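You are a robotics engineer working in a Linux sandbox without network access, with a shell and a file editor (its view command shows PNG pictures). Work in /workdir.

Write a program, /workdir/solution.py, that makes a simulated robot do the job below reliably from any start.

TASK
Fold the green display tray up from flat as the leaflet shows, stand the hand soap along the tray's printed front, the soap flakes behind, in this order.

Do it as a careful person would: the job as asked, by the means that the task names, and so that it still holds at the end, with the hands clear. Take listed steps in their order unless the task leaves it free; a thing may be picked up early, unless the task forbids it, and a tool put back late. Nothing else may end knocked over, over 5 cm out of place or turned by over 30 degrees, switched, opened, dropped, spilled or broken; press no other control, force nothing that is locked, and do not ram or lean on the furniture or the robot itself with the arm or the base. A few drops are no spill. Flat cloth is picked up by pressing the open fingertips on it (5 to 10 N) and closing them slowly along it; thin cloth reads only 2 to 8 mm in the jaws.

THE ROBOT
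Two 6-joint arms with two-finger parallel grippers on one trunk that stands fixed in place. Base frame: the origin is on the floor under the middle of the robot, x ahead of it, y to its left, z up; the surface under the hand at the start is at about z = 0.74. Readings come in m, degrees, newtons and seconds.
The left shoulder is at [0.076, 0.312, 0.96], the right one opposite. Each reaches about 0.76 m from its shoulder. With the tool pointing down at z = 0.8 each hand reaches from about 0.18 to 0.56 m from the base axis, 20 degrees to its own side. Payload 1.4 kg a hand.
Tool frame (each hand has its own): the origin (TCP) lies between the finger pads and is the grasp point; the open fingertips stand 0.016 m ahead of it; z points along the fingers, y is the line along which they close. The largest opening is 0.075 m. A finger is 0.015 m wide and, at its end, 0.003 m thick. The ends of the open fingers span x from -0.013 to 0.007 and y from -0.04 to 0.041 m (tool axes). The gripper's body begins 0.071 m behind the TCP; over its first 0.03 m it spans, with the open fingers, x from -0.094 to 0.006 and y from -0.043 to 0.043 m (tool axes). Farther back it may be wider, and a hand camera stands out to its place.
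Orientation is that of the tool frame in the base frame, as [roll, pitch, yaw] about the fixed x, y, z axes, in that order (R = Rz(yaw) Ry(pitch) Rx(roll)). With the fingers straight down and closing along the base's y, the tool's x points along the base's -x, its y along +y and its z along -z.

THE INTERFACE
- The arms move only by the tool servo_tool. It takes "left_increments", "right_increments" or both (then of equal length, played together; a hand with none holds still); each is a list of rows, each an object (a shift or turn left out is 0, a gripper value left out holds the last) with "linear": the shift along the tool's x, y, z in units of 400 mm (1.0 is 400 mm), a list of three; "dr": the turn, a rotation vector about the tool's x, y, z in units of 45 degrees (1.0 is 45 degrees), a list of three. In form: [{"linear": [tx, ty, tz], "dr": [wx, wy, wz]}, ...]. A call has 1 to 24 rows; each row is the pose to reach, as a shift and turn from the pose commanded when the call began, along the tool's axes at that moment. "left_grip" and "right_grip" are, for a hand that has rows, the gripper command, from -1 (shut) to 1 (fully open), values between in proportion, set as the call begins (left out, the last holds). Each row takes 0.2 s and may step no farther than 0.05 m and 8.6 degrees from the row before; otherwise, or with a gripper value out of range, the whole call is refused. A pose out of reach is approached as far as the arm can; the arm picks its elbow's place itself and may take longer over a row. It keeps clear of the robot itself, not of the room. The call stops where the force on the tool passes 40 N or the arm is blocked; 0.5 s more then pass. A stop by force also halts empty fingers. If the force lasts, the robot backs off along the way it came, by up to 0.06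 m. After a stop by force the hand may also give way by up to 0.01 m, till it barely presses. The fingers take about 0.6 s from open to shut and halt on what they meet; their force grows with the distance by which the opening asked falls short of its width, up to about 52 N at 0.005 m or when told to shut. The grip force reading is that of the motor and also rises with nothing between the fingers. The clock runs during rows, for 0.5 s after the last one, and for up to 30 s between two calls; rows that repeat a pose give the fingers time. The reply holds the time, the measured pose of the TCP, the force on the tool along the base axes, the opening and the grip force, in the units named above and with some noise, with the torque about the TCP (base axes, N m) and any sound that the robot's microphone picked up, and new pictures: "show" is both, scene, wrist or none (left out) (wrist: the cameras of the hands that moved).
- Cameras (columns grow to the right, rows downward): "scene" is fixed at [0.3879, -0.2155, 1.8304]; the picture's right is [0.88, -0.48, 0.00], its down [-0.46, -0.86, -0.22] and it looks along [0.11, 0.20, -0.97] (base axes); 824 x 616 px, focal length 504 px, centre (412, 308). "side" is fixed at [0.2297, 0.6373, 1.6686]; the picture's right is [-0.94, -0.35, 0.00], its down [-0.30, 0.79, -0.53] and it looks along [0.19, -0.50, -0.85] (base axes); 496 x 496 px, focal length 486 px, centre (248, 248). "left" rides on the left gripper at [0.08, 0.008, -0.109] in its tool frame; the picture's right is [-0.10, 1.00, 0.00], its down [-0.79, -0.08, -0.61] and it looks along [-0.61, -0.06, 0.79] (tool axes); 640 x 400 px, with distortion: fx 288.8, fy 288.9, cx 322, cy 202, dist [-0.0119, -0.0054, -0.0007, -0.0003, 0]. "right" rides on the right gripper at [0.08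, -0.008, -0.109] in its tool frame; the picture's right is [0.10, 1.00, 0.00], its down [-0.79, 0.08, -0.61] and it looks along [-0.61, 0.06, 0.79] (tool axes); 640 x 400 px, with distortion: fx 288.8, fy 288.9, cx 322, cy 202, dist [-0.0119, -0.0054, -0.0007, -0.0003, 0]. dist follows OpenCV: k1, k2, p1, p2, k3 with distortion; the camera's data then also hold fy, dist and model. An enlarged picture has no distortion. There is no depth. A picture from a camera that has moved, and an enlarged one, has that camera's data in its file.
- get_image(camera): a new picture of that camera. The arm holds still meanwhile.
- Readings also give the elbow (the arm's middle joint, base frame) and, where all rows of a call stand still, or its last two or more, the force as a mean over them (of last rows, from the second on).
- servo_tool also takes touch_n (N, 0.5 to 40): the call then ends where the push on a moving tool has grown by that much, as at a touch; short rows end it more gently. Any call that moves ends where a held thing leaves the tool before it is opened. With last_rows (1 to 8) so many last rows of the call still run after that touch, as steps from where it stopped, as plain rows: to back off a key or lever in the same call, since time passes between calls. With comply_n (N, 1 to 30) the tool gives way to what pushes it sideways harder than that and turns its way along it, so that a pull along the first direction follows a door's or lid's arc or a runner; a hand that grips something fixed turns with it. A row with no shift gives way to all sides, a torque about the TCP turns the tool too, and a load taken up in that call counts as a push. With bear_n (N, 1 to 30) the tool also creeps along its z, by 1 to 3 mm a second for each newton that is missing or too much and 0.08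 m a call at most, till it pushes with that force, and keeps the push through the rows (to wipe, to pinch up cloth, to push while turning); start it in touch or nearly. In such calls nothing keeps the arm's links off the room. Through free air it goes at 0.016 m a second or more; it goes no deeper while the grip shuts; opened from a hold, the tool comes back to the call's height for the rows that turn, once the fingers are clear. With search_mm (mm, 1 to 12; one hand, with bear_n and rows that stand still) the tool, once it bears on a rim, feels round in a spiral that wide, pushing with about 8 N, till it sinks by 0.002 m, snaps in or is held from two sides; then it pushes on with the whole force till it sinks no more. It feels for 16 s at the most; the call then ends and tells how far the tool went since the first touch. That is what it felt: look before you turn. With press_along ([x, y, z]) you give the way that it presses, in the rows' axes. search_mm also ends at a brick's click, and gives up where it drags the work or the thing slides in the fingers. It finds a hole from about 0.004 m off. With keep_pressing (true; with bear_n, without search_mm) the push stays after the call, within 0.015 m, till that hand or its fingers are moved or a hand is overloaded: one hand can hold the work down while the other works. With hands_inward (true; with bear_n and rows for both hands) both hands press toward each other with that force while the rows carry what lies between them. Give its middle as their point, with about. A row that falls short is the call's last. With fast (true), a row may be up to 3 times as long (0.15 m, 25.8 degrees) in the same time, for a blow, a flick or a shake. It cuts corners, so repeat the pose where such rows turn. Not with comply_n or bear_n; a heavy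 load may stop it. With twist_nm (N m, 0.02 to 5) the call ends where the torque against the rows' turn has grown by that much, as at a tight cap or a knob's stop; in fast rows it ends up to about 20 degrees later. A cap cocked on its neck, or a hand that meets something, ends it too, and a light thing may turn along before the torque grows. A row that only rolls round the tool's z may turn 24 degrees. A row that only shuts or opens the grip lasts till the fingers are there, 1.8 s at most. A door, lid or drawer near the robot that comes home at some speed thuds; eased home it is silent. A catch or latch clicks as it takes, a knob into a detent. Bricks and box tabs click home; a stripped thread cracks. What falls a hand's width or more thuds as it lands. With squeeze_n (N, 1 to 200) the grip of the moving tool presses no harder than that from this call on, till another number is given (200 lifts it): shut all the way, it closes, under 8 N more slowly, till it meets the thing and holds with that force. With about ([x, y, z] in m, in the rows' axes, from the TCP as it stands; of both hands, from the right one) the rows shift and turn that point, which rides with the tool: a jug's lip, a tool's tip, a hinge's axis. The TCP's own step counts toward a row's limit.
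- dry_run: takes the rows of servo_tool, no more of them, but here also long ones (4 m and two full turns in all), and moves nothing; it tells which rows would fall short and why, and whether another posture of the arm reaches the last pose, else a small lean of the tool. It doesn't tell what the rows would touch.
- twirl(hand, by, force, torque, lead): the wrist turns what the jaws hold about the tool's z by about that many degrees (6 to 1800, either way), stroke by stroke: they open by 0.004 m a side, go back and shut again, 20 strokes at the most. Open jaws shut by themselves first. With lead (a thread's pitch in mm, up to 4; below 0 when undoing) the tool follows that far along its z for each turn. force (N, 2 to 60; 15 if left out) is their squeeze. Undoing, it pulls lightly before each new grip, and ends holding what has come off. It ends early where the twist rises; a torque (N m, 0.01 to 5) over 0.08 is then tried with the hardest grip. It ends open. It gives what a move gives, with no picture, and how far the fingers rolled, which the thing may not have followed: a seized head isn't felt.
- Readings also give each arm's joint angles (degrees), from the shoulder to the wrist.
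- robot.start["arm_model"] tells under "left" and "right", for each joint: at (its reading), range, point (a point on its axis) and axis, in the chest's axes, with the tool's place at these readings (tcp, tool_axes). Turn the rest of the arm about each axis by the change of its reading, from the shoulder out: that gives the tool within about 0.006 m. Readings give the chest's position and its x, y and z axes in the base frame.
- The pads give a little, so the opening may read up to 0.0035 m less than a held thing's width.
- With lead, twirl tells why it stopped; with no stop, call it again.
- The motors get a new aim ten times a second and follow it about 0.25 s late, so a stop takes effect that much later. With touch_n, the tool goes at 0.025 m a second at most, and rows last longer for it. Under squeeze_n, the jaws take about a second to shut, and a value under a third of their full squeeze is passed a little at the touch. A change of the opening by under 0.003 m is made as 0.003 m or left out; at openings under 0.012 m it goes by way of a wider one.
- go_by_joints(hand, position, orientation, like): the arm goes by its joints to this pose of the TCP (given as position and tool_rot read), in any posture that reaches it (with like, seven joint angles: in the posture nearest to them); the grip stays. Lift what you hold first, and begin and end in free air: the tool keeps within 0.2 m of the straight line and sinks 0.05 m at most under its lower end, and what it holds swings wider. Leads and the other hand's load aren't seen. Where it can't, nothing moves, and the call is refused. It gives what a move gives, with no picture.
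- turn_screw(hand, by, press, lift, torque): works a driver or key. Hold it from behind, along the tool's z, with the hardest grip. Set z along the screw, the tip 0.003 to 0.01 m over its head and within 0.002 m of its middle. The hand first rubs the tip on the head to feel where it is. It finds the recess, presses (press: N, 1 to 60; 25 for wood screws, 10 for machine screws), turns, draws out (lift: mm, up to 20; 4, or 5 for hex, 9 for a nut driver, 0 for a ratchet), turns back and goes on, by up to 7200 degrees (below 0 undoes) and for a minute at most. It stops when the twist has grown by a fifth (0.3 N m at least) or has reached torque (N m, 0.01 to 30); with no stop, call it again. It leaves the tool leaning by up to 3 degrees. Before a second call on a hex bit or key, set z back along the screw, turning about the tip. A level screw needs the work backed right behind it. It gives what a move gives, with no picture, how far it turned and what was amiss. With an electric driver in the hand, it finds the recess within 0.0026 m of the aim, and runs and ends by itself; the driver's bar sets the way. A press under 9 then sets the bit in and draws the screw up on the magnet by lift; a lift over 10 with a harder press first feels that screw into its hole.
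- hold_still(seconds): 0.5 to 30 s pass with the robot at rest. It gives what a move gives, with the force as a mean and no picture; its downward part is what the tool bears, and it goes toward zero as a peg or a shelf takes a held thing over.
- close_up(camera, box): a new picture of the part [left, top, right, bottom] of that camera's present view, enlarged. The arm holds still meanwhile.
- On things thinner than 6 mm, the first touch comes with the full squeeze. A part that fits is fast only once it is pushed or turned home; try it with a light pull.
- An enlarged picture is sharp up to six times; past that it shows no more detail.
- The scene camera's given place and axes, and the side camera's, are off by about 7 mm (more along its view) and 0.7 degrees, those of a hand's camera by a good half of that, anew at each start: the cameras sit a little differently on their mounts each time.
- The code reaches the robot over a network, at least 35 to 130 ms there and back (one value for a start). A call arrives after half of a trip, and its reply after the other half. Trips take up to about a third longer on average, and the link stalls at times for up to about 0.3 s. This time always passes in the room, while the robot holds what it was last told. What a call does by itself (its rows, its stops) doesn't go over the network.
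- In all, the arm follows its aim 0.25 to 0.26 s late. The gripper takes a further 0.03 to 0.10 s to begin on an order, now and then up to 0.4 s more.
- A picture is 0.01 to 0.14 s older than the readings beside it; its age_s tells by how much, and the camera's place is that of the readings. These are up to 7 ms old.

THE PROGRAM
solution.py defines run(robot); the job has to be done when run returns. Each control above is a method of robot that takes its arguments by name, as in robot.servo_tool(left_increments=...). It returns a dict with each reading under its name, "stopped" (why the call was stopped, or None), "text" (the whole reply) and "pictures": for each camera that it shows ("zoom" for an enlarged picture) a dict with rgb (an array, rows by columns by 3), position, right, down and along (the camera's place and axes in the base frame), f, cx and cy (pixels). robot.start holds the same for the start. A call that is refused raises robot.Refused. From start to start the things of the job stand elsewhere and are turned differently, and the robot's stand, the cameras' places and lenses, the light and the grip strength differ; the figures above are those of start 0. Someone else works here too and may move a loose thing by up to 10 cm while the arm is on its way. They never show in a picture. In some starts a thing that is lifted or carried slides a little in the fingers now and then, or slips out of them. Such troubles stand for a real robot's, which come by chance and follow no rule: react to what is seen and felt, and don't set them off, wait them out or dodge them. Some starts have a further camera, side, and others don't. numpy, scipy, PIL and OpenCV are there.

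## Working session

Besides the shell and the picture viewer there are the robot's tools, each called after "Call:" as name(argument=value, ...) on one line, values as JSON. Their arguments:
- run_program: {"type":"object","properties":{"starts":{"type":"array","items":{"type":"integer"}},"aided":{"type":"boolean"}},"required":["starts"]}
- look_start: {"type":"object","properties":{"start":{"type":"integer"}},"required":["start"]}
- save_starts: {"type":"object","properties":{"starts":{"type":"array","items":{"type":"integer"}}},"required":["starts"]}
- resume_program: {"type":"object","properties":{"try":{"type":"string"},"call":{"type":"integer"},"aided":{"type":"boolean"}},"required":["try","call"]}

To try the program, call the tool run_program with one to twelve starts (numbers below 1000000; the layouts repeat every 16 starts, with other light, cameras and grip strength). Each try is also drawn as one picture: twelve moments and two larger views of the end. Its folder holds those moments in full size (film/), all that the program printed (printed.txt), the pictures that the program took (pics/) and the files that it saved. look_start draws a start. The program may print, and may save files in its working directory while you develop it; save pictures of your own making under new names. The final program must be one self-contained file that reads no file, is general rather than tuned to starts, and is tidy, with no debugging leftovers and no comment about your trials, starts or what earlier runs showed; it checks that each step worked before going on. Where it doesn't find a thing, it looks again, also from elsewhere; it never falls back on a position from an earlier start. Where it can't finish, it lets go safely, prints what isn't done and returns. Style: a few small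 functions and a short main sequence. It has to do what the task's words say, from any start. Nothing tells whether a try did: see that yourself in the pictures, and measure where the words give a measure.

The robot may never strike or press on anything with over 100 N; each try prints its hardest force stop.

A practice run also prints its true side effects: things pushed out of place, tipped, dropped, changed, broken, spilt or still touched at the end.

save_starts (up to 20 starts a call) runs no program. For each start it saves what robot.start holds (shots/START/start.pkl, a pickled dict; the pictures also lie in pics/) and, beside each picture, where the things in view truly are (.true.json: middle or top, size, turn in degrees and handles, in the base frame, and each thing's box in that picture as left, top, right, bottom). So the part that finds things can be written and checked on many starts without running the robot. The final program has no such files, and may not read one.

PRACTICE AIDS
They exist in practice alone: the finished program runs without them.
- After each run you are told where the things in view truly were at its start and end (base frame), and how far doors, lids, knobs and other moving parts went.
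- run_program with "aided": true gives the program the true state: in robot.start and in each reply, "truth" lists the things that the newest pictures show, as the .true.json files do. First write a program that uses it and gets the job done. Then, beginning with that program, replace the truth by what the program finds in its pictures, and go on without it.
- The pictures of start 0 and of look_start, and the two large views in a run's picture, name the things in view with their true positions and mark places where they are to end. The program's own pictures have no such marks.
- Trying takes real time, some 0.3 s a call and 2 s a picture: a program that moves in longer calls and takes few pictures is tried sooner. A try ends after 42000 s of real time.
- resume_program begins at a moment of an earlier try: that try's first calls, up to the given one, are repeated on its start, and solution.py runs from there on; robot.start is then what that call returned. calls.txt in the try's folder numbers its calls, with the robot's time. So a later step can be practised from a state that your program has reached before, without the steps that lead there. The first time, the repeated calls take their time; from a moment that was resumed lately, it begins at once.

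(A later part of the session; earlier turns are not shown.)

View /workdir/runs/110_start204/film.png

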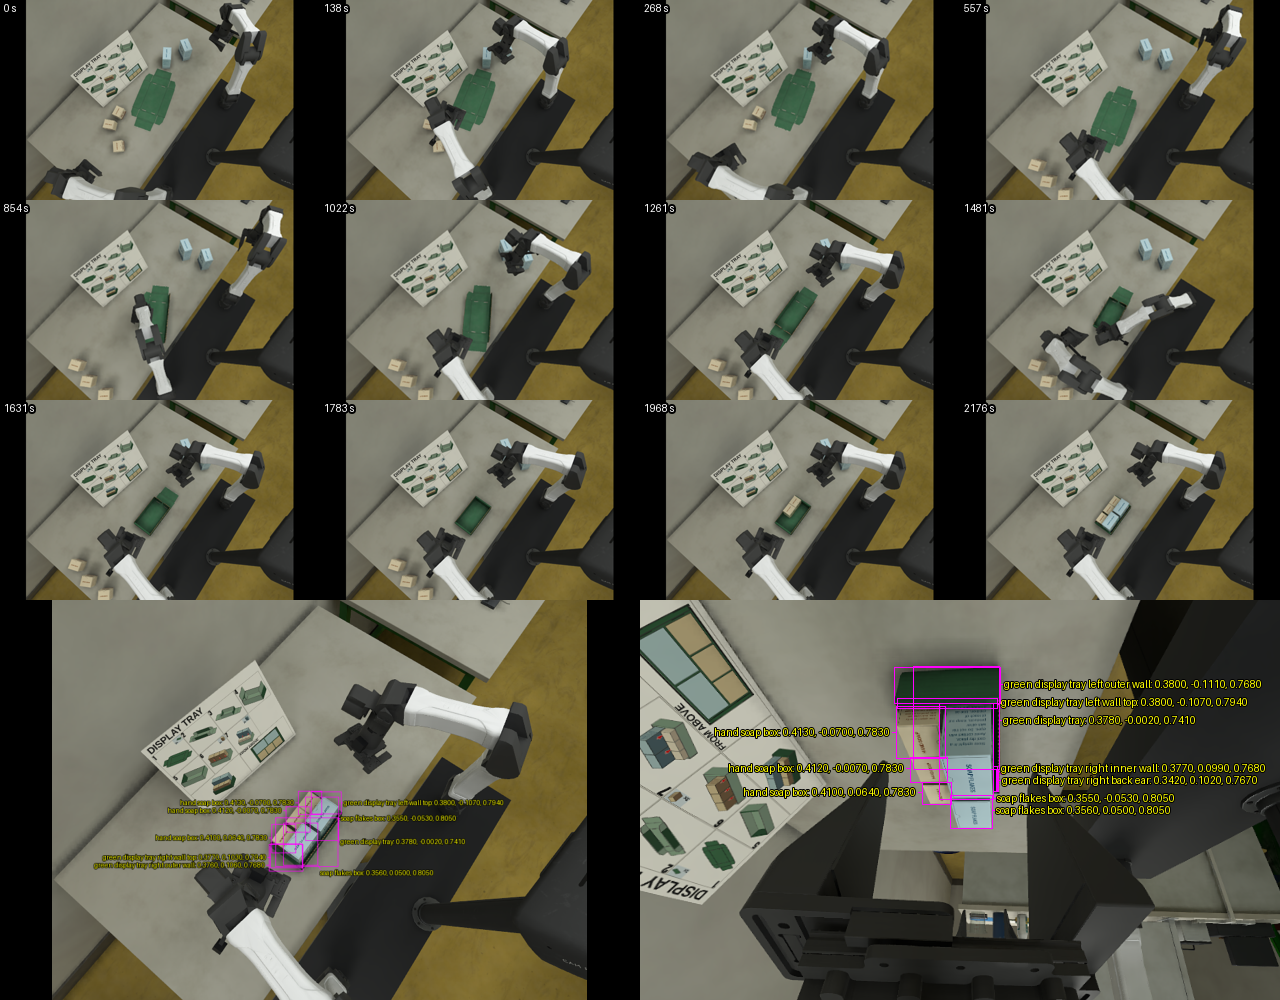

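```bash
cd /workdir && rm -rf runs/*/pics && du -sh runs && cmp solution.py keep/final_110.py && echo same
```

```text
447M	runs
same
```

Call:
run_program(starts=[212,213,214,215,216,217,218,219,220,221,222,223])

```text
start 212: the program ran to its end; ended at 1949 s after 889 calls; force stops 0; side effects: none; picture: runs/111_start212/film.png
truly, at the start (base frame, m): green display tray middle [0.468, 0.003, 0.741], turned -97.0 degrees; hand soap box middle [0.301, 0.236, 0.78], turned 67.0 degrees; hand soap box middle [0.482, 0.288, 0.78], turned 35.0 degrees; hand soap box middle [0.284, 0.132, 0.78], turned 69.0 degrees; soap flakes box middle [0.365, -0.47, 0.802], turned -25.0 degrees; soap flakes box middle [0.481, -0.441, 0.802], turned -108.0 degrees; green display tray front wall middle [0.38, 0.014, 0.741], turned to 0.0 degrees (shut 90.0, open 0.0); green display tray left front ear middle [0.399, 0.145, 0.741], turned to 0.0 degrees (shut 90.0, open 0.0); green display tray left outer wall middle [0.485, 0.137, 0.741], turned to 0.0 degrees (shut 90.0, open 0.0); green display tray right front ear middle [0.365, -0.117, 0.741], turned to 0.0 degrees (shut 90.0, open 0.0); green display tray left wall top middle [0.489, 0.166, 0.741], turned to 0.0 degrees (shut 90.0, open 0.0); green display tray left inner wall middle [0.493, 0.195, 0.741], turned to 0.0 degrees (shut 90.0, open 0.0); green display tray right outer wall middle [0.45, -0.131, 0.741], turned to 0.0 degrees (shut 90.0, open 0.0); green display tray left back ear middle [0.571, 0.122, 0.741], turned to 0.0 degrees (shut 90.0, open 0.0); green display tray back wall middle [0.555, -0.009, 0.741], turned to 0.0 degrees (shut 90.0, open 0.0); green display tray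 right wall top middle [0.446, -0.161, 0.741], turned to 0.0 degrees (shut 90.0, open 0.0)
truly, at the end (base frame, m): green display tray middle [0.376, -0.018, 0.741], turned -91.0 degrees; hand soap box middle [0.343, -0.085, 0.783], turned -92.0 degrees; hand soap box middle [0.343, 0.049, 0.783], turned -91.0 degrees; hand soap box middle [0.342, -0.022, 0.783], turned -92.0 degrees; soap flakes box middle [0.401, -0.066, 0.805], turned 87.0 degrees; soap flakes box middle [0.401, 0.03, 0.805], turned -92.0 degrees; green display tray right wall top middle [0.373, -0.124, 0.795], turned to 87.1 degrees (shut 90.0, open 0.0); green display tray left wall top middle [0.378, 0.087, 0.795], turned to 88.1 degrees (shut 90.0, open 0.0); green display tray right outer wall middle [0.373, -0.127, 0.768], turned to 89.5 degrees (shut 90.0, open 0.0); green display tray right inner wall middle [0.373, -0.12, 0.769], turned to 92.1 degrees (shut 90.0, open 0.0); green display tray right back ear middle [0.408, -0.124, 0.767], turned to 89.5 degrees (shut 90.0, open 0.0); green display tray left outer wall middle [0.378, 0.09, 0.768], turned to 89.5 degrees (shut 90.0, open 0.0); green display tray left front ear middle [0.343, 0.087, 0.767], turned to 89.5 degrees (shut 90.0, open 0.0); green display tray left inner wall middle [0.378, 0.083, 0.769], turned to 91.2 degrees (shut 90.0, open 0.0); green display tray left back ear middle [0.413, 0.086, 0.767], turned to 89.5 degrees (shut 90.0, open 0.0); green display tray front wall middle [0.314, -0.017, 0.768], turned to 89.6 degrees (shut 90.0, open 0.0)
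truly, parts that move: green display tray front wall turns from 90 (shut) to 0 (open) degrees: 0 at the start, 0 to 136.9 on the way, 89.6 at the end; green display tray left front ear turns from 90 (shut) to 0 (open) degrees: 0 at the start, -3 to 172 on the way, 89.5 at the end; green display tray left outer wall turns from 90 (shut) to 0 (open) degrees: 0 at the start, -0.1 to 90.4 on the way, 89.5 at the end; green display tray right front ear turns from 90 (shut) to 0 (open) degrees: 0 at the start, -3 to 172 on the way, 89.5 at the end; green display tray left wall top turns from 90 (shut) to 0 (open) degrees: 0 at the start, -0.8 to 89.4 on the way, 88.1 at the end; green display tray left inner wall turns from 90 (shut) to 0 (open) degrees: 0 at the start, 0 to 120.6 on the way, 91.2 at the end; green display tray right outer wall turns from 90 (shut) to 0 (open) degrees: 0 at the start, -0.1 to 90.6 on the way, 89.5 at the end; green display tray left back ear turns from 90 (shut) to 0 (open) degrees: 0 at the start, -8 to 172 on the way, 89.5 at the end
Trouble: the soap is not where it was
The tray is folded and filled.

start 213: the program ran to its end; ended at 1915 s after 861 calls; force stops 0; side effects: none; picture: runs/111_start213/film.png
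truly, at the start (base frame, m): green display tray middle [0.484, 0.096, 0.741], turned -95.0 degrees; hand soap box middle [0.556, 0.49, 0.78], turned -2.0 degrees; hand soap box middle [0.672, 0.389, 0.78], turned 81.0 degrees; hand soap box middle [0.625, 0.278, 0.78], turned 4.0 degrees; soap flakes box middle [0.449, -0.255, 0.802], turned -98.0 degrees; soap flakes box middle [0.698, -0.195, 0.802], turned 97.0 degrees; green display tray right front ear middle [0.387, -0.029, 0.741], turned to 0.0 degrees (shut 90.0, open 0.0); green display tray right wall top middle [0.471, -0.068, 0.741], turned to 0.0 degrees (shut 90.0, open 0.0); green display tray right inner wall middle [0.469, -0.098, 0.741], turned to 0.0 degrees (shut 90.0, open 0.0); green display tray front wall middle [0.396, 0.103, 0.741], turned to 0.0 degrees (shut 90.0, open 0.0); green display tray right outer wall middle [0.473, -0.039, 0.741], turned to 0.0 degrees (shut 90.0, open 0.0); green display tray right back ear middle [0.56, -0.042, 0.741], turned to 0.0 degrees (shut 90.0, open 0.0); green display tray left front ear middle [0.408, 0.234, 0.741], turned to 0.0 degrees (shut 90.0, open 0.0); green display tray back wall middle [0.572, 0.089, 0.741], turned to 0.0 degrees (shut 90.0, open 0.0); green display tray left inner wall middle [0.499, 0.29, 0.741], turned to 0.0 degrees (shut 90.0, open 0.0); green display tray left outer wall middle [0.495, 0.231, 0.741], turned to 0.0 degrees (shut 90.0, open 0.0)
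truly, at the end (base frame, m): green display tray middle [0.416, -0.006, 0.741], turned -91.0 degrees; hand soap box middle [0.384, -0.008, 0.783], turned -91.0 degrees; hand soap box middle [0.383, -0.074, 0.783], turned -91.0 degrees; hand soap box middle [0.384, 0.059, 0.783], turned -91.0 degrees; soap flakes box middle [0.446, 0.045, 0.805], turned -92.0 degrees; soap flakes box middle [0.445, -0.058, 0.805], turned 88.0 degrees; green display tray right wall top middle [0.415, -0.111, 0.794], turned to 93.5 degrees (shut 90.0, open 0.0); green display tray left wall top middle [0.417, 0.099, 0.794], turned to 91.6 degrees (shut 90.0, open 0.0); green display tray right front ear middle [0.381, -0.111, 0.767], turned to 89.5 degrees (shut 90.0, open 0.0); green display tray right outer wall middle [0.415, -0.115, 0.768], turned to 89.5 degrees (shut 90.0, open 0.0); green display tray right inner wall middle [0.415, -0.107, 0.768], turned to 85.7 degrees (shut 90.0, open 0.0); green display tray left outer wall middle [0.417, 0.103, 0.768], turned to 89.5 degrees (shut 90.0, open 0.0); green display tray left front ear middle [0.383, 0.099, 0.767], turned to 89.5 degrees (shut 90.0, open 0.0); green display tray right back ear middle [0.45, -0.111, 0.767], turned to 89.5 degrees (shut 90.0, open 0.0); green display tray left inner wall middle [0.417, 0.095, 0.768], turned to 87.6 degrees (shut 90.0, open 0.0); green display tray left back ear middle [0.452, 0.099, 0.767], turned to 89.5 degrees (shut 90.0, open 0.0)
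truly, parts that move: green display tray right front ear turns from 90 (shut) to 0 (open) degrees: 0 at the start, -5 to 172 on the way, 89.5 at the end; green display tray right wall top turns from 90 (shut) to 0 (open) degrees: 0 at the start, -0.3 to 95 on the way, 93.5 at the end; green display tray right inner wall turns from 90 (shut) to 0 (open) degrees: 0 at the start, 0 to 106 on the way, 85.7 at the end; green display tray front wall turns from 90 (shut) to 0 (open) degrees: 0 at the start, 0 to 138.2 on the way, 90.2 at the end; green display tray right outer wall turns from 90 (shut) to 0 (open) degrees: 0 at the start, -0.1 to 89.6 on the way, 89.5 at the end; green display tray right back ear turns from 90 (shut) to 0 (open) degrees: 0 at the start, -7.6 to 172 on the way, 89.5 at the end; green display tray left front ear turns from 90 (shut) to 0 (open) degrees: 0 at the start, -5 to 172 on the way, 89.5 at the end; green display tray back wall turns from 90 (shut) to 0 (open) degrees: 0 at the start, 0 to 140.1 on the way, 89.4 at the end
The tray is folded and filled.

start 214: the program ran to its end; ended at 1824 s after 834 calls; force stops 1, the hardest at 40 N; side effects: none; picture: runs/111_start214/film.png
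truly, at the start (base frame, m): green display tray middle [0.416, 0.005, 0.741], turned 102.0 degrees; hand soap box middle [0.399, 0.408, 0.78], turned -163.0 degrees; hand soap box middle [0.348, 0.308, 0.78], turned -81.0 degrees; hand soap box middle [0.601, 0.106, 0.78], turned 93.0 degrees; soap flakes box middle [0.311, -0.308, 0.802], turned -142.0 degrees; soap flakes box middle [0.439, -0.339, 0.802], turned 2.0 degrees; green display tray left back ear middle [0.358, -0.142, 0.741], turned to 0.0 degrees (shut 90.0, open 0.0); green display tray back wall middle [0.33, -0.013, 0.741], turned to 0.0 degrees (shut 90.0, open 0.0); green display tray left outer wall middle [0.444, -0.127, 0.741], turned to 0.0 degrees (shut 90.0, open 0.0); green display tray left wall top middle [0.45, -0.156, 0.741], turned to 0.0 degrees (shut 90.0, open 0.0); green display tray left inner wall middle [0.455, -0.185, 0.741], turned to 0.0 degrees (shut 90.0, open 0.0); green display tray left front ear middle [0.528, -0.107, 0.741], turned to 0.0 degrees (shut 90.0, open 0.0); green display tray right inner wall middle [0.377, 0.195, 0.741], turned to 0.0 degrees (shut 90.0, open 0.0); green display tray right back ear middle [0.305, 0.117, 0.741], turned to 0.0 degrees (shut 90.0, open 0.0); green display tray front wall middle [0.503, 0.023, 0.741], turned to 0.0 degrees (shut 90.0, open 0.0); green display tray right wall top middle [0.383, 0.167, 0.741], turned to 0.0 degrees (shut 90.0, open 0.0)
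truly, at the end (base frame, m): green display tray middle [0.38, -0.004, 0.741], turned 90.0 degrees; hand soap box middle [0.41, -0.008, 0.783], turned 89.0 degrees; hand soap box middle [0.413, 0.057, 0.783], turned 90.0 degrees; hand soap box middle [0.413, -0.072, 0.783], turned 89.0 degrees; soap flakes box middle [0.355, -0.049, 0.805], turned -90.0 degrees; soap flakes box middle [0.356, 0.048, 0.805], turned 90.0 degrees; green display tray left wall top middle [0.38, -0.109, 0.794], turned to 91.6 degrees (shut 90.0, open 0.0); green display tray right wall top middle [0.38, 0.101, 0.794], turned to 89.3 degrees (shut 90.0, open 0.0); green display tray left back ear middle [0.345, -0.109, 0.767], turned to 89.5 degrees (shut 90.0, open 0.0); green display tray left outer wall middle [0.38, -0.113, 0.768], turned to 89.5 degrees (shut 90.0, open 0.0); green display tray left inner wall middle [0.38, -0.105, 0.768], turned to 87.6 degrees (shut 90.0, open 0.0); green display tray right outer wall middle [0.38, 0.105, 0.768], turned to 89.5 degrees (shut 90.0, open 0.0); green display tray right back ear middle [0.346, 0.101, 0.767], turned to 89.5 degrees (shut 90.0, open 0.0); green display tray left front ear middle [0.414, -0.109, 0.767], turned to 89.5 degrees (shut 90.0, open 0.0); green display tray right inner wall middle [0.38, 0.097, 0.768], turned to 89.9 degrees (shut 90.0, open 0.0); green display tray right front ear middle [0.415, 0.101, 0.767], turned to 89.5 degrees (shut 90.0, open 0.0)
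truly, parts that move: green display tray left back ear turns from 90 (shut) to 0 (open) degrees: 0 at the start, -3.5 to 171.4 on the way, 89.5 at the end; green display tray back wall turns from 90 (shut) to 0 (open) degrees: 0 at the start, 0 to 137.3 on the way, 90 at the end; green display tray left outer wall turns from 90 (shut) to 0 (open) degrees: 0 at the start, -0.1 to 89.9 on the way, 89.5 at the end; green display tray left wall top turns from 90 (shut) to 0 (open) degrees: 0 at the start, -0.3 to 91.7 on the way, 91.6 at the end; green display tray left inner wall turns from 90 (shut) to 0 (open) degrees: 0 at the start, 0 to 97.3 on the way, 87.6 at the end; green display tray left front ear turns from 90 (shut) to 0 (open) degrees: 0 at the start, -7.6 to 164.9 on the way, 89.5 at the end; green display tray right inner wall turns from 90 (shut) to 0 (open) degrees: 0 at the start, 0 to 119 on the way, 89.9 at the end; green display tray right back ear turns from 90 (shut) to 0 (open) degrees: 0 at the start, -3.5 to 166.2 on the way, 89.5 at the end
Trouble: stopped in row 7 (left hand): the force on the tool passed its limit at 40 N (the readings are from after the stop); the commanded pose is now the measured one
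The tray is folded and filled.

start 215: the program ran to its end; ended at 1855 s after 817 calls; force stops 0; side effects: none; picture: runs/111_start215/film.png
truly, at the start (base frame, m): green display tray middle [0.408, -0.085, 0.741], turned 93.0 degrees; hand soap box middle [0.293, 0.23, 0.78], turned 80.0 degrees; hand soap box middle [0.393, 0.282, 0.78], turned 0.0 degrees; hand soap box middle [0.541, 0.243, 0.78], turned 36.0 degrees; soap flakes box middle [0.334, -0.371, 0.802], turned 8.0 degrees; soap flakes box middle [0.552, -0.313, 0.802], turned -80.0 degrees; green display tray right back ear middle [0.313, 0.042, 0.741], turned to 0.0 degrees (shut 90.0, open 0.0); green display tray right inner wall middle [0.396, 0.109, 0.741], turned to 0.0 degrees (shut 90.0, open 0.0); green display tray right wall top middle [0.398, 0.08, 0.741], turned to 0.0 degrees (shut 90.0, open 0.0); green display tray right outer wall middle [0.399, 0.05, 0.741], turned to 0.0 degrees (shut 90.0, open 0.0); green display tray right front ear middle [0.486, 0.052, 0.741], turned to 0.0 degrees (shut 90.0, open 0.0); green display tray back wall middle [0.32, -0.09, 0.741], turned to 0.0 degrees (shut 90.0, open 0.0); green display tray left back ear middle [0.329, -0.222, 0.741], turned to 0.0 degrees (shut 90.0, open 0.0); green display tray left outer wall middle [0.416, -0.22, 0.741], turned to 0.0 degrees (shut 90.0, open 0.0); green display tray left wall top middle [0.417, -0.249, 0.741], turned to 0.0 degrees (shut 90.0, open 0.0); green display tray left inner wall middle [0.419, -0.279, 0.741], turned to 0.0 degrees (shut 90.0, open 0.0)
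truly, at the end (base frame, m): green display tray middle [0.386, -0.004, 0.741], turned 91.0 degrees; hand soap box middle [0.418, 0.06, 0.783], turned -90.0 degrees; hand soap box middle [0.421, -0.072, 0.783], turned -89.0 degrees; hand soap box middle [0.418, -0.009, 0.783], turned -89.0 degrees; soap flakes box middle [0.363, -0.05, 0.805], turned 90.0 degrees; soap flakes box middle [0.361, 0.048, 0.805], turned -89.0 degrees; green display tray left wall top middle [0.387, -0.109, 0.795], turned to 87.5 degrees (shut 90.0, open 0.0); green display tray right wall top middle [0.385, 0.101, 0.794], turned to 93.5 degrees (shut 90.0, open 0.0); green display tray left back ear middle [0.353, -0.109, 0.766], turned to 89.5 degrees (shut 90.0, open 0.0); green display tray left outer wall middle [0.387, -0.112, 0.768], turned to 89.5 degrees (shut 90.0, open 0.0); green display tray left inner wall middle [0.387, -0.105, 0.769], turned to 91.7 degrees (shut 90.0, open 0.0); green display tray left front ear middle [0.422, -0.109, 0.767], turned to 89.5 degrees (shut 90.0, open 0.0); green display tray right back ear middle [0.351, 0.101, 0.766], turned to 89.5 degrees (shut 90.0, open 0.0); green display tray right outer wall middle [0.385, 0.105, 0.768], turned to 89.5 degrees (shut 90.0, open 0.0); green display tray right inner wall middle [0.385, 0.098, 0.768], turned to 85.7 degrees (shut 90.0, open 0.0); green display tray right front ear middle [0.419, 0.102, 0.767], turned to 89.5 degrees (shut 90.0, open 0.0)
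truly, parts that move: green display tray right back ear turns from 90 (shut) to 0 (open) degrees: 0 at the start, -4.6 to 172 on the way, 89.5 at the end; green display tray right inner wall turns from 90 (shut) to 0 (open) degrees: 0 at the start, -0.1 to 107.7 on the way, 85.7 at the end; green display tray right wall top turns from 90 (shut) to 0 (open) degrees: 0 at the start, -0.3 to 95.1 on the way, 93.5 at the end; green display tray right outer wall turns from 90 (shut) to 0 (open) degrees: 0 at the start, -0.1 to 89.8 on the way, 89.5 at the end; green display tray right front ear turns from 90 (shut) to 0 (open) degrees: 0 at the start, -8.4 to 172 on the way, 89.5 at the end; green display tray back wall turns from 90 (shut) to 0 (open) degrees: 0 at the start, 0 to 138 on the way, 90.5 at the end; green display tray left back ear turns from 90 (shut) to 0 (open) degrees: 0 at the start, -4.6 to 172 on the way, 89.5 at the end; green display tray left outer wall turns from 90 (shut) to 0 (open) degrees: 0 at the start, -0.1 to 90.5 on the way, 89.5 at the end
The tray is folded and filled.

start 216: the program ran to its end; ended at 1934 s after 868 calls; force stops 0; side effects: none; picture: runs/111_start216/film.png
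truly, at the start (base frame, m): green display tray middle [0.489, -0.07, 0.741], turned 89.0 degrees; hand soap box middle [0.328, 0.37, 0.78], turned -32.0 degrees; hand soap box middle [0.494, 0.279, 0.78], turned -84.0 degrees; hand soap box middle [0.339, 0.166, 0.78], turned -36.0 degrees; soap flakes box middle [0.318, -0.257, 0.802], turned 5.0 degrees; soap flakes box middle [0.495, -0.41, 0.802], turned -109.0 degrees; green display tray left back ear middle [0.4, -0.2, 0.741], turned to 0.0 degrees (shut 90.0, open 0.0); green display tray back wall middle [0.401, -0.068, 0.741], turned to 0.0 degrees (shut 90.0, open 0.0); green display tray left outer wall middle [0.486, -0.204, 0.741], turned to 0.0 degrees (shut 90.0, open 0.0); green display tray left wall top middle [0.486, -0.234, 0.741], turned to 0.0 degrees (shut 90.0, open 0.0); green display tray left inner wall middle [0.485, -0.264, 0.741], turned to 0.0 degrees (shut 90.0, open 0.0); green display tray left front ear middle [0.573, -0.203, 0.741], turned to 0.0 degrees (shut 90.0, open 0.0); green display tray right back ear middle [0.405, 0.064, 0.741], turned to 0.0 degrees (shut 90.0, open 0.0); green display tray front wall middle [0.577, -0.071, 0.741], turned to 0.0 degrees (shut 90.0, open 0.0); green display tray right outer wall middle [0.492, 0.065, 0.741], turned to 0.0 degrees (shut 90.0, open 0.0); green display tray right wall top middle [0.492, 0.095, 0.741], turned to 0.0 degrees (shut 90.0, open 0.0)
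truly, at the end (base frame, m): green display tray middle [0.382, -0.023, 0.741], turned 87.0 degrees; hand soap box middle [0.415, -0.029, 0.783], turned -93.0 degrees; hand soap box middle [0.419, 0.04, 0.783], turned 86.0 degrees; hand soap box middle [0.412, -0.092, 0.783], turned -94.0 degrees; soap flakes box middle [0.357, -0.073, 0.805], turned 86.0 degrees; soap flakes box middle [0.359, 0.022, 0.805], turned -95.0 degrees; green display tray left wall top middle [0.377, -0.128, 0.794], turned to 93.5 degrees (shut 90.0, open 0.0); green display tray right wall top middle [0.388, 0.082, 0.794], turned to 89.0 degrees (shut 90.0, open 0.0); green display tray left outer wall middle [0.376, -0.131, 0.768], turned to 89.5 degrees (shut 90.0, open 0.0); green display tray left back ear middle [0.342, -0.126, 0.767], turned to 89.5 degrees (shut 90.0, open 0.0); green display tray left inner wall middle [0.377, -0.124, 0.768], turned to 85.7 degrees (shut 90.0, open 0.0); green display tray right outer wall middle [0.388, 0.086, 0.768], turned to 89.5 degrees (shut 90.0, open 0.0); green display tray right back ear middle [0.354, 0.084, 0.767], turned to 89.5 degrees (shut 90.0, open 0.0); green display tray right inner wall middle [0.388, 0.078, 0.768], turned to 90.2 degrees (shut 90.0, open 0.0); green display tray left front ear middle [0.411, -0.13, 0.767], turned to 89.5 degrees (shut 90.0, open 0.0); green display tray right front ear middle [0.422, 0.08, 0.767], turned to 89.5 degrees (shut 90.0, open 0.0)
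truly, parts that move: green display tray left back ear turns from 90 (shut) to 0 (open) degrees: 0 at the start, -3.2 to 172 on the way, 89.5 at the end; green display tray back wall turns from 90 (shut) to 0 (open) degrees: 0 at the start, 0 to 137 on the way, 90 at the end; green display tray left outer wall turns from 90 (shut) to 0 (open) degrees: 0 at the start, -0.1 to 90.4 on the way, 89.5 at the end; green display tray left wall top turns from 90 (shut) to 0 (open) degrees: 0 at the start, -0.5 to 98.2 on the way, 93.5 at the end; green display tray left inner wall turns from 90 (shut) to 0 (open) degrees: 0 at the start, -0.1 to 105.9 on the way, 85.7 at the end; green display tray left front ear turns from 90 (shut) to 0 (open) degrees: 0 at the start, -8.2 to 172 on the way, 89.5 at the end; green display tray right back ear turns from 90 (shut) to 0 (open) degrees: 0 at the start, -3.2 to 172 on the way, 89.5 at the end; green display tray front wall turns from 90 (shut) to 0 (open) degrees: 0 at the start, 0 to 140.3 on the way, 89.4 at the end
Trouble: stopped in row 10 (right hand): the held thing left the tool; the commanded pose is now the measured one
The tray is folded and filled.

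start 217: the program ran to its end; ended at 1905 s after 835 calls; force stops 0; side effects: none; picture: runs/111_start217/film.png
truly, at the start (base frame, m): green display tray middle [0.363, 0.035, 0.741], turned -83.0 degrees; hand soap box middle [0.301, 0.449, 0.78], turned 45.0 degrees; hand soap box middle [0.436, 0.372, 0.78], turned 161.0 degrees; hand soap box middle [0.543, 0.295, 0.78], turned -22.0 degrees; soap flakes box middle [0.421, -0.271, 0.802], turned 110.0 degrees; soap flakes box middle [0.526, -0.168, 0.802], turned -174.0 degrees; green display tray left front ear middle [0.262, 0.156, 0.741], turned to 0.0 degrees (shut 90.0, open 0.0); green display tray left outer wall middle [0.348, 0.169, 0.741], turned to 0.0 degrees (shut 90.0, open 0.0); green display tray left wall top middle [0.344, 0.198, 0.741], turned to 0.0 degrees (shut 90.0, open 0.0); green display tray left inner wall middle [0.341, 0.227, 0.741], turned to 0.0 degrees (shut 90.0, open 0.0); green display tray right front ear middle [0.293, -0.107, 0.741], turned to 0.0 degrees (shut 90.0, open 0.0); green display tray front wall middle [0.276, 0.024, 0.741], turned to 0.0 degrees (shut 90.0, open 0.0); green display tray left back ear middle [0.434, 0.176, 0.741], turned to 0.0 degrees (shut 90.0, open 0.0); green display tray right outer wall middle [0.379, -0.1, 0.741], turned to 0.0 degrees (shut 90.0, open 0.0); green display tray right wall top middle [0.383, -0.129, 0.741], turned to 0.0 degrees (shut 90.0, open 0.0); green display tray right inner wall middle [0.386, -0.158, 0.741], turned to 0.0 degrees (shut 90.0, open 0.0)
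truly, at the end (base frame, m): green display tray middle [0.385, 0.0, 0.741], turned -90.0 degrees; hand soap box middle [0.354, -0.002, 0.783], turned -90.0 degrees; hand soap box middle [0.351, -0.067, 0.783], turned 90.0 degrees; hand soap box middle [0.352, 0.068, 0.783], turned -90.0 degrees; soap flakes box middle [0.415, 0.052, 0.805], turned 90.0 degrees; soap flakes box middle [0.414, -0.048, 0.805], turned -90.0 degrees; green display tray right wall top middle [0.385, -0.105, 0.795], turned to 88.1 degrees (shut 90.0, open 0.0); green display tray left wall top middle [0.385, 0.105, 0.795], turned to 88.8 degrees (shut 90.0, open 0.0); green display tray left front ear middle [0.35, 0.105, 0.767], turned to 89.5 degrees (shut 90.0, open 0.0); green display tray left outer wall middle [0.385, 0.109, 0.768], turned to 89.5 degrees (shut 90.0, open 0.0); green display tray right front ear middle [0.35, -0.105, 0.767], turned to 89.5 degrees (shut 90.0, open 0.0); green display tray right outer wall middle [0.385, -0.108, 0.768], turned to 89.5 degrees (shut 90.0, open 0.0); green display tray right inner wall middle [0.385, -0.101, 0.769], turned to 91.2 degrees (shut 90.0, open 0.0); green display tray left inner wall middle [0.385, 0.102, 0.769], turned to 90.4 degrees (shut 90.0, open 0.0); green display tray left back ear middle [0.419, 0.105, 0.767], turned to 89.5 degrees (shut 90.0, open 0.0); green display tray right back ear middle [0.419, -0.105, 0.767], turned to 89.5 degrees (shut 90.0, open 0.0)
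truly, parts that move: green display tray left front ear turns from 90 (shut) to 0 (open) degrees: 0 at the start, -3.6 to 172 on the way, 89.5 at the end; green display tray left outer wall turns from 90 (shut) to 0 (open) degrees: 0 at the start, -0.1 to 90 on the way, 89.5 at the end; green display tray left wall top turns from 90 (shut) to 0 (open) degrees: 0 at the start, -0.4 to 90.2 on the way, 88.8 at the end; green display tray left inner wall turns from 90 (shut) to 0 (open) degrees: 0 at the start, -0.1 to 111.7 on the way, 90.4 at the end; green display tray right front ear turns from 90 (shut) to 0 (open) degrees: 0 at the start, -3.6 to 172 on the way, 89.5 at the end; green display tray front wall turns from 90 (shut) to 0 (open) degrees: 0 at the start, 0 to 137.3 on the way, 89.8 at the end; green display tray left back ear turns from 90 (shut) to 0 (open) degrees: 0 at the start, -8.7 to 172 on the way, 89.5 at the end; green display tray right outer wall turns from 90 (shut) to 0 (open) degrees: 0 at the start, -0.1 to 90.6 on the way, 89.5 at the end
Trouble: the soap is not where it was
The tray is folded and filled.

start 218: the program ran to its end; ended at 1958 s after 871 calls; force stops 0; side effects: none; picture: runs/111_start218/film.png
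truly, at the start (base frame, m): green display tray middle [0.355, 0.002, 0.741], turned 105.0 degrees; hand soap box middle [0.447, 0.438, 0.78], turned -80.0 degrees; hand soap box middle [0.263, 0.311, 0.78], turned 17.0 degrees; hand soap box middle [0.411, 0.234, 0.78], turned 113.0 degrees; soap flakes box middle [0.563, -0.036, 0.802], turned 62.0 degrees; soap flakes box middle [0.332, -0.319, 0.802], turned -144.0 degrees; green display tray right inner wall middle [0.306, 0.19, 0.741], turned to 0.0 degrees (shut 90.0, open 0.0); green display tray right wall top middle [0.313, 0.161, 0.741], turned to 0.0 degrees (shut 90.0, open 0.0); green display tray right outer wall middle [0.321, 0.133, 0.741], turned to 0.0 degrees (shut 90.0, open 0.0); green display tray right front ear middle [0.405, 0.152, 0.741], turned to 0.0 degrees (shut 90.0, open 0.0); green display tray right back ear middle [0.238, 0.107, 0.741], turned to 0.0 degrees (shut 90.0, open 0.0); green display tray front wall middle [0.44, 0.025, 0.741], turned to 0.0 degrees (shut 90.0, open 0.0); green display tray back wall middle [0.27, -0.021, 0.741], turned to 0.0 degrees (shut 90.0, open 0.0); green display tray left inner wall middle [0.405, -0.186, 0.741], turned to 0.0 degrees (shut 90.0, open 0.0); green display tray left back ear middle [0.305, -0.148, 0.741], turned to 0.0 degrees (shut 90.0, open 0.0); green display tray left wall top middle [0.397, -0.157, 0.741], turned to 0.0 degrees (shut 90.0, open 0.0)
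truly, at the end (base frame, m): green display tray middle [0.378, -0.007, 0.741], turned 91.0 degrees; hand soap box middle [0.411, 0.058, 0.783], turned 90.0 degrees; hand soap box middle [0.412, -0.071, 0.783], turned -90.0 degrees; hand soap box middle [0.409, -0.009, 0.783], turned 90.0 degrees; soap flakes box middle [0.348, -0.059, 0.805], turned 90.0 degrees; soap flakes box middle [0.352, 0.043, 0.805], turned -90.0 degrees; green display tray left wall top middle [0.379, -0.113, 0.795], turned to 88.3 degrees (shut 90.0, open 0.0); green display tray right wall top middle [0.377, 0.098, 0.795], turned to 87.4 degrees (shut 90.0, open 0.0); green display tray left outer wall middle [0.379, -0.116, 0.768], turned to 89.5 degrees (shut 90.0, open 0.0); green display tray left back ear middle [0.344, -0.113, 0.767], turned to 89.5 degrees (shut 90.0, open 0.0); green display tray left inner wall middle [0.378, -0.109, 0.769], turned to 90.9 degrees (shut 90.0, open 0.0); green display tray right outer wall middle [0.377, 0.101, 0.768], turned to 89.5 degrees (shut 90.0, open 0.0); green display tray right back ear middle [0.342, 0.098, 0.767], turned to 89.5 degrees (shut 90.0, open 0.0); green display tray left front ear middle [0.413, -0.112, 0.767], turned to 89.5 degrees (shut 90.0, open 0.0); green display tray right inner wall middle [0.377, 0.094, 0.769], turned to 91.8 degrees (shut 90.0, open 0.0); green display tray right front ear middle [0.411, 0.098, 0.767], turned to 89.5 degrees (shut 90.0, open 0.0)
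truly, parts that move: green display tray right inner wall turns from 90 (shut) to 0 (open) degrees: 0 at the start, 0 to 120.2 on the way, 91.8 at the end; green display tray right wall top turns from 90 (shut) to 0 (open) degrees: 0 at the start, -0.3 to 88.9 on the way, 87.4 at the end; green display tray right outer wall turns from 90 (shut) to 0 (open) degrees: 0 at the start, -0.1 to 90.4 on the way, 89.5 at the end; green display tray right front ear turns from 90 (shut) to 0 (open) degrees: 0 at the start, -6.8 to 172 on the way, 89.5 at the end; green display tray right back ear turns from 90 (shut) to 0 (open) degrees: 0 at the start, -4.7 to 164.6 on the way, 89.5 at the end; green display tray front wall turns from 90 (shut) to 0 (open) degrees: 0 at the start, 0 to 139.7 on the way, 89.4 at the end; green display tray back wall turns from 90 (shut) to 0 (open) degrees: 0 at the start, 0 to 138.1 on the way, 90.2 at the end; green display tray left inner wall turns from 90 (shut) to 0 (open) degrees: 0 at the start, -0.2 to 124.7 on the way, 90.9 at the end
Trouble: the soap is not where it was
Trouble: a box caught on the way into the tray
The tray is folded and filled.

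start 219: the program ran to its end; ended at 1994 s after 873 calls; force stops 0; side effects: none; picture: runs/111_start219/film.png
truly, at the start (base frame, m): green display tray middle [0.447, -0.097, 0.741], turned 72.0 degrees; hand soap box middle [0.422, 0.413, 0.78], turned -158.0 degrees; hand soap box middle [0.537, 0.287, 0.78], turned 42.0 degrees; hand soap box middle [0.636, 0.243, 0.78], turned 170.0 degrees; soap flakes box middle [0.344, -0.389, 0.802], turned -139.0 degrees; soap flakes box middle [0.486, -0.369, 0.802], turned 128.0 degrees; green display tray left inner wall middle [0.388, -0.282, 0.741], turned to 0.0 degrees (shut 90.0, open 0.0); green display tray left wall top middle [0.397, -0.254, 0.741], turned to 0.0 degrees (shut 90.0, open 0.0); green display tray left back ear middle [0.324, -0.196, 0.741], turned to 0.0 degrees (shut 90.0, open 0.0); green display tray left outer wall middle [0.406, -0.225, 0.741], turned to 0.0 degrees (shut 90.0, open 0.0); green display tray left front ear middle [0.489, -0.249, 0.741], turned to 0.0 degrees (shut 90.0, open 0.0)
truly, at the end (base frame, m): green display tray middle [0.377, -0.009, 0.741], turned 90.0 degrees; hand soap box middle [0.411, -0.015, 0.783], turned 90.0 degrees; hand soap box middle [0.411, -0.077, 0.783], turned -90.0 degrees; hand soap box middle [0.411, 0.058, 0.783], turned 90.0 degrees; soap flakes box middle [0.351, -0.06, 0.805], turned -90.0 degrees; soap flakes box middle [0.351, 0.036, 0.805], turned -90.0 degrees; green display tray left wall top middle [0.377, -0.114, 0.795], turned to 88.4 degrees (shut 90.0, open 0.0); green display tray right wall top middle [0.377, 0.096, 0.794], turned to 93.4 degrees (shut 90.0, open 0.0); green display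 tray left outer wall middle [0.377, -0.117, 0.768], turned to 89.5 degrees (shut 90.0, open 0.0); green display tray left back ear middle [0.343, -0.114, 0.767], turned to 89.5 degrees (shut 90.0, open 0.0); green display tray right outer wall middle [0.377, 0.1, 0.768], turned to 89.5 degrees (shut 90.0, open 0.0); green display tray right back ear middle [0.343, 0.096, 0.767], turned to 89.5 degrees (shut 90.0, open 0.0); green display tray left inner wall middle [0.377, -0.11, 0.769], turned to 90.8 degrees (shut 90.0, open 0.0); green display tray right inner wall middle [0.377, 0.093, 0.768], turned to 85.8 degrees (shut 90.0, open 0.0); green display tray left front ear middle [0.412, -0.114, 0.767], turned to 89.5 degrees (shut 90.0, open 0.0); green display tray right front ear middle [0.412, 0.096, 0.767], turned to 89.5 degrees (shut 90.0, open 0.0)
truly, parts that move: green display tray left inner wall turns from 90 (shut) to 0 (open) degrees: 0 at the start, -0.2 to 134.1 on the way, 90.8 at the end; green display tray left wall top turns from 90 (shut) to 0 (open) degrees: 0 at the start, -0.3 to 89.7 on the way, 88.4 at the end; green display tray left back ear turns from 90 (shut) to 0 (open) degrees: 0 at the start, -3.8 to 172 on the way, 89.5 at the end; green display tray left outer wall turns from 90 (shut) to 0 (open) degrees: 0 at the start, -0.1 to 90.6 on the way, 89.5 at the end; green display tray left front ear turns from 90 (shut) to 0 (open) degrees: 0 at the start, -7.7 to 171.7 on the way, 89.5 at the end; green display tray right inner wall turns from 90 (shut) to 0 (open) degrees: 0 at the start, 0 to 108.3 on the way, 85.8 at the end; green display tray right back ear turns from 90 (shut) to 0 (open) degrees: 0 at the start, -3.8 to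 172 on the way, 89.5 at the end; green display tray right wall top turns from 90 (shut) to 0 (open) degrees: 0 at the start, -0.6 to 95 on the way, 93.4 at the end
Trouble: stopped in row 14 (left hand): the held thing left the tool; the commanded pose is now the measured one
Trouble: the soap is not where it was
The tray is folded and filled.

start 220: the program ran to its end; ended at 1848 s after 821 calls; force stops 0; side effects: none; picture: runs/111_start220/film.png
truly, at the start (base frame, m): green display tray middle [0.451, -0.103, 0.741], turned 107.0 degrees; hand soap box middle [0.424, 0.277, 0.78], turned -45.0 degrees; hand soap box middle [0.553, 0.211, 0.78], turned 27.0 degrees; hand soap box middle [0.559, 0.118, 0.78], turned -78.0 degrees; soap flakes box middle [0.478, -0.506, 0.802], turned -36.0 degrees; soap flakes box middle [0.543, -0.374, 0.802], turned -57.0 degrees; green display tray left back ear middle [0.407, -0.255, 0.741], turned to 0.0 degrees (shut 90.0, open 0.0); green display tray back wall middle [0.367, -0.129, 0.741], turned to 0.0 degrees (shut 90.0, open 0.0); green display tray left outer wall middle [0.491, -0.232, 0.741], turned to 0.0 degrees (shut 90.0, open 0.0); green display tray left wall top middle [0.499, -0.261, 0.741], turned to 0.0 degrees (shut 90.0, open 0.0); green display tray left inner wall middle [0.508, -0.289, 0.741], turned to 0.0 degrees (shut 90.0, open 0.0); green display tray right back ear middle [0.33, -0.002, 0.741], turned to 0.0 degrees (shut 90.0, open 0.0); green display tray left front ear middle [0.573, -0.204, 0.741], turned to 0.0 degrees (shut 90.0, open 0.0); green display tray front wall middle [0.535, -0.077, 0.741], turned to 0.0 degrees (shut 90.0, open 0.0);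 green display tray right outer wall middle [0.412, 0.026, 0.741], turned to 0.0 degrees (shut 90.0, open 0.0); green display tray right wall top middle [0.403, 0.055, 0.741], turned to 0.0 degrees (shut 90.0, open 0.0)
truly, at the end (base frame, m): green display tray middle [0.384, 0.0, 0.741], turned 88.0 degrees; hand soap box middle [0.416, -0.005, 0.783], turned -92.0 degrees; hand soap box middle [0.419, 0.061, 0.783], turned -93.0 degrees; hand soap box middle [0.414, -0.069, 0.783], turned 87.0 degrees; soap flakes box middle [0.362, 0.051, 0.805], turned 88.0 degrees; soap flakes box middle [0.355, -0.05, 0.805], turned 88.0 degrees; green display tray left wall top middle [0.38, -0.105, 0.794], turned to 95.0 degrees (shut 90.0, open 0.0); green display tray right wall top middle [0.387, 0.105, 0.794], turned to 91.9 degrees (shut 90.0, open 0.0); green display tray left outer wall middle [0.38, -0.109, 0.768], turned to 89.5 degrees (shut 90.0, open 0.0); green display tray left back ear middle [0.345, -0.104, 0.767], turned to 89.5 degrees (shut 90.0, open 0.0); green display tray left inner wall middle [0.38, -0.102, 0.768], turned to 84.2 degrees (shut 90.0, open 0.0); green display tray right back ear middle [0.353, 0.106, 0.767], turned to 89.5 degrees (shut 90.0, open 0.0); green display tray left front ear middle [0.415, -0.107, 0.767], turned to 89.5 degrees (shut 90.0, open 0.0); green display tray right outer wall middle [0.388, 0.108, 0.768], turned to 89.5 degrees (shut 90.0, open 0.0); green display tray right inner wall middle [0.387, 0.101, 0.768], turned to 87.3 degrees (shut 90.0, open 0.0); green display tray right front ear middle [0.422, 0.104, 0.767], turned to 89.5 degrees (shut 90.0, open 0.0)
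truly, parts that move: green display tray left back ear turns from 90 (shut) to 0 (open) degrees: 0 at the start, -3.5 to 171.1 on the way, 89.5 at the end; green display tray back wall turns from 90 (shut) to 0 (open) degrees: 0 at the start, 0 to 137.2 on the way, 89.4 at the end; green display tray left outer wall turns from 90 (shut) to 0 (open) degrees: 0 at the start, -0.1 to 89.5 on the way, 89.5 at the end; green display tray left wall top turns from 90 (shut) to 0 (open) degrees: 0 at the start, -0.3 to 98 on the way, 95 at the end; green display tray left inner wall turns from 90 (shut) to 0 (open) degrees: 0 at the start, -0.2 to 96 on the way, 84.2 at the end; green display tray right back ear turns from 90 (shut) to 0 (open) degrees: 0 at the start, -3.5 to 172 on the way, 89.5 at the end; green display tray left front ear turns from 90 (shut) to 0 (open) degrees: 0 at the start, -7.5 to 157.7 on the way, 89.5 at the end; green display tray front wall turns from 90 (shut) to 0 (open) degrees: 0 at the start, 0 to 140 on the way, 89.4 at the end
Trouble: a box was not gripped squarely
The tray is folded and filled.

start 221: the program ran to its end; ended at 2053 s after 893 calls; force stops 1, the hardest at 40 N; side effects: none; picture: runs/111_start221/film.png
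truly, at the start (base frame, m): green display tray middle [0.462, 0.059, 0.741], turned -24.0 degrees; hand soap box middle [0.632, 0.325, 0.78], turned 54.0 degrees; hand soap box middle [0.399, 0.346, 0.78], turned -80.0 degrees; hand soap box middle [0.516, 0.289, 0.78], turned -154.0 degrees; soap flakes box middle [0.387, -0.252, 0.802], turned 140.0 degrees; soap flakes box middle [0.71, -0.388, 0.802], turned 78.0 degrees; green display tray left front ear middle [0.306, 0.034, 0.741], turned to 0.0 degrees (shut 90.0, open 0.0); green display tray front wall middle [0.426, -0.022, 0.741], turned to 0.0 degrees (shut 90.0, open 0.0); green display tray left outer wall middle [0.339, 0.114, 0.741], turned to 0.0 degrees (shut 90.0, open 0.0); green display tray left wall top middle [0.311, 0.126, 0.741], turned to -0.0 degrees (shut 90.0, open 0.0); green display tray left inner wall middle [0.285, 0.138, 0.741], turned to -0.0 degrees (shut 90.0, open 0.0); green display tray right front ear middle [0.547, -0.075, 0.741], turned to 0.0 degrees (shut 90.0, open 0.0); green display tray left back ear middle [0.377, 0.192, 0.741], turned to 0.0 degrees (shut 90.0, open 0.0); green display tray back wall middle [0.498, 0.139, 0.741], turned to 0.0 degrees (shut 90.0, open 0.0); green display tray right outer wall middle [0.585, 0.003, 0.741], turned to 0.0 degrees (shut 90.0, open 0.0)
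truly, at the end (base frame, m): green display tray middle [0.385, 0.0, 0.741], turned -92.0 degrees; hand soap box middle [0.352, -0.065, 0.783], turned -93.0 degrees; hand soap box middle [0.352, -0.002, 0.783], turned 87.0 degrees; hand soap box middle [0.355, 0.07, 0.783], turned 87.0 degrees; soap flakes box middle [0.42, 0.049, 0.805], turned -92.0 degrees; soap flakes box middle [0.414, -0.053, 0.805], turned 87.0 degrees; green display tray right wall top middle [0.381, -0.105, 0.794], turned to 93.6 degrees (shut 90.0, open 0.0); green display tray left wall top middle [0.39, 0.105, 0.794], turned to 93.5 degrees (shut 90.0, open 0.0); green display tray right outer wall middle [0.381, -0.108, 0.768], turned to 89.5 degrees (shut 90.0, open 0.0); green display tray right front ear middle [0.346, -0.103, 0.767], turned to 89.5 degrees (shut 90.0, open 0.0); green display tray right inner wall middle [0.381, -0.101, 0.768], turned to 85.6 degrees (shut 90.0, open 0.0); green display tray right back ear middle [0.416, -0.106, 0.767], turned to 89.5 degrees (shut 90.0, open 0.0); green display tray left front ear middle [0.355, 0.107, 0.767], turned to 89.5 degrees (shut 90.0, open 0.0); green display tray left outer wall middle [0.39, 0.109, 0.768], turned to 89.5 degrees (shut 90.0, open 0.0); green display tray left inner wall middle [0.39, 0.102, 0.768], turned to 85.8 degrees (shut 90.0, open 0.0); green display tray left back ear middle [0.425, 0.104, 0.767], turned to 89.5 degrees (shut 90.0, open 0.0)
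truly, parts that move: green display tray left front ear turns from 90 (shut) to 0 (open) degrees: 0 at the start, -4.7 to 172 on the way, 89.5 at the end; green display tray front wall turns from 90 (shut) to 0 (open) degrees: 0 at the start, 0 to 138 on the way, 89.4 at the end; green display tray left outer wall turns from 90 (shut) to 0 (open) degrees: 0 at the start, -0.1 to 90 on the way, 89.5 at the end; green display tray left wall top turns from 90 (shut) to 0 (open) degrees: -0 at the start, -0.4 to 95.1 on the way, 93.5 at the end; green display tray left inner wall turns from 90 (shut) to 0 (open) degrees: -0 at the start, -0.2 to 108.7 on the way, 85.8 at the end; green display tray right front ear turns from 90 (shut) to 0 (open) degrees: 0 at the start, -4.7 to 172 on the way, 89.5 at the end; green display tray left back ear turns from 90 (shut) to 0 (open) degrees: 0 at the start, -6.9 to 172 on the way, 89.5 at the end; green display tray back wall turns from 90 (shut) to 0 (open) degrees: 0 at the start, 0 to 139.7 on the way, 89.4 at the end
Trouble: stopped in row 6 (left hand): the force on the tool passed its limit at 40 N (the readings are from after the stop); the commanded pose is now the measured one
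The tray is folded and filled.

start 222: the program ran to its end; ended at 2010 s after 929 calls; force stops 0; side effects: none; picture: runs/111_start222/film.png
truly, at the start (base frame, m): green display tray middle [0.359, 0.011, 0.741], turned -83.0 degrees; hand soap box middle [0.284, 0.316, 0.78], turned 111.0 degrees; hand soap box middle [0.41, 0.311, 0.78], turned 145.0 degrees; hand soap box middle [0.567, 0.06, 0.78], turned -123.0 degrees; soap flakes box middle [0.417, -0.349, 0.802], turned 19.0 degrees; soap flakes box middle [0.512, -0.206, 0.802], turned -102.0 degrees; green display tray left outer wall middle [0.341, 0.145, 0.741], turned to 0.0 degrees (shut 90.0, open 0.0); green display tray left wall top middle [0.337, 0.175, 0.741], turned to 0.0 degrees (shut 90.0, open 0.0); green display tray left front ear middle [0.256, 0.131, 0.741], turned to 0.0 degrees (shut 90.0, open 0.0); green display tray left inner wall middle [0.334, 0.204, 0.741], turned to 0.0 degrees (shut 90.0, open 0.0); green display tray left back ear middle [0.428, 0.153, 0.741], turned to 0.0 degrees (shut 90.0, open 0.0); green display tray front wall middle [0.271, 0.0, 0.741], turned to 0.0 degrees (shut 90.0, open 0.0); green display tray back wall middle [0.446, 0.023, 0.741], turned to 0.0 degrees (shut 90.0, open 0.0); green display tray right front ear middle [0.29, -0.131, 0.741], turned to 0.0 degrees (shut 90.0, open 0.0); green display tray right wall top middle [0.38, -0.152, 0.741], turned to 0.0 degrees (shut 90.0, open 0.0); green display tray right inner wall middle [0.384, -0.181, 0.741], turned to 0.0 degrees (shut 90.0, open 0.0)
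truly, at the end (base frame, m): green display tray middle [0.398, -0.012, 0.741], turned -90.0 degrees; hand soap box middle [0.364, 0.051, 0.783], turned -89.0 degrees; hand soap box middle [0.365, -0.015, 0.783], turned 90.0 degrees; hand soap box middle [0.365, -0.078, 0.783], turned 90.0 degrees; soap flakes box middle [0.429, 0.04, 0.805], turned 90.0 degrees; soap flakes box middle [0.43, -0.06, 0.805], turned -90.0 degrees; green display tray right wall top middle [0.398, -0.118, 0.795], turned to 88.5 degrees (shut 90.0, open 0.0); green display tray left wall top middle [0.397, 0.093, 0.794], turned to 89.0 degrees (shut 90.0, open 0.0); green display tray right front ear middle [0.364, -0.118, 0.766], turned to 89.5 degrees (shut 90.0, open 0.0); green display tray right outer wall middle [0.398, -0.121, 0.768], turned to 89.5 degrees (shut 90.0, open 0.0); green display tray left outer wall middle [0.397, 0.096, 0.768], turned to 89.5 degrees (shut 90.0, open 0.0); green display tray left front ear middle [0.363, 0.092, 0.766], turned to 89.5 degrees (shut 90.0, open 0.0); green display tray right inner wall middle [0.398, -0.114, 0.769], turned to 90.7 degrees (shut 90.0, open 0.0); green display tray left inner wall middle [0.397, 0.089, 0.768], turned to 90.2 degrees (shut 90.0, open 0.0); green display tray left back ear middle [0.432, 0.093, 0.767], turned to 89.5 degrees (shut 90.0, open 0.0); green display tray front wall middle [0.337, -0.013, 0.768], turned to 90.3 degrees (shut 90.0, open 0.0)
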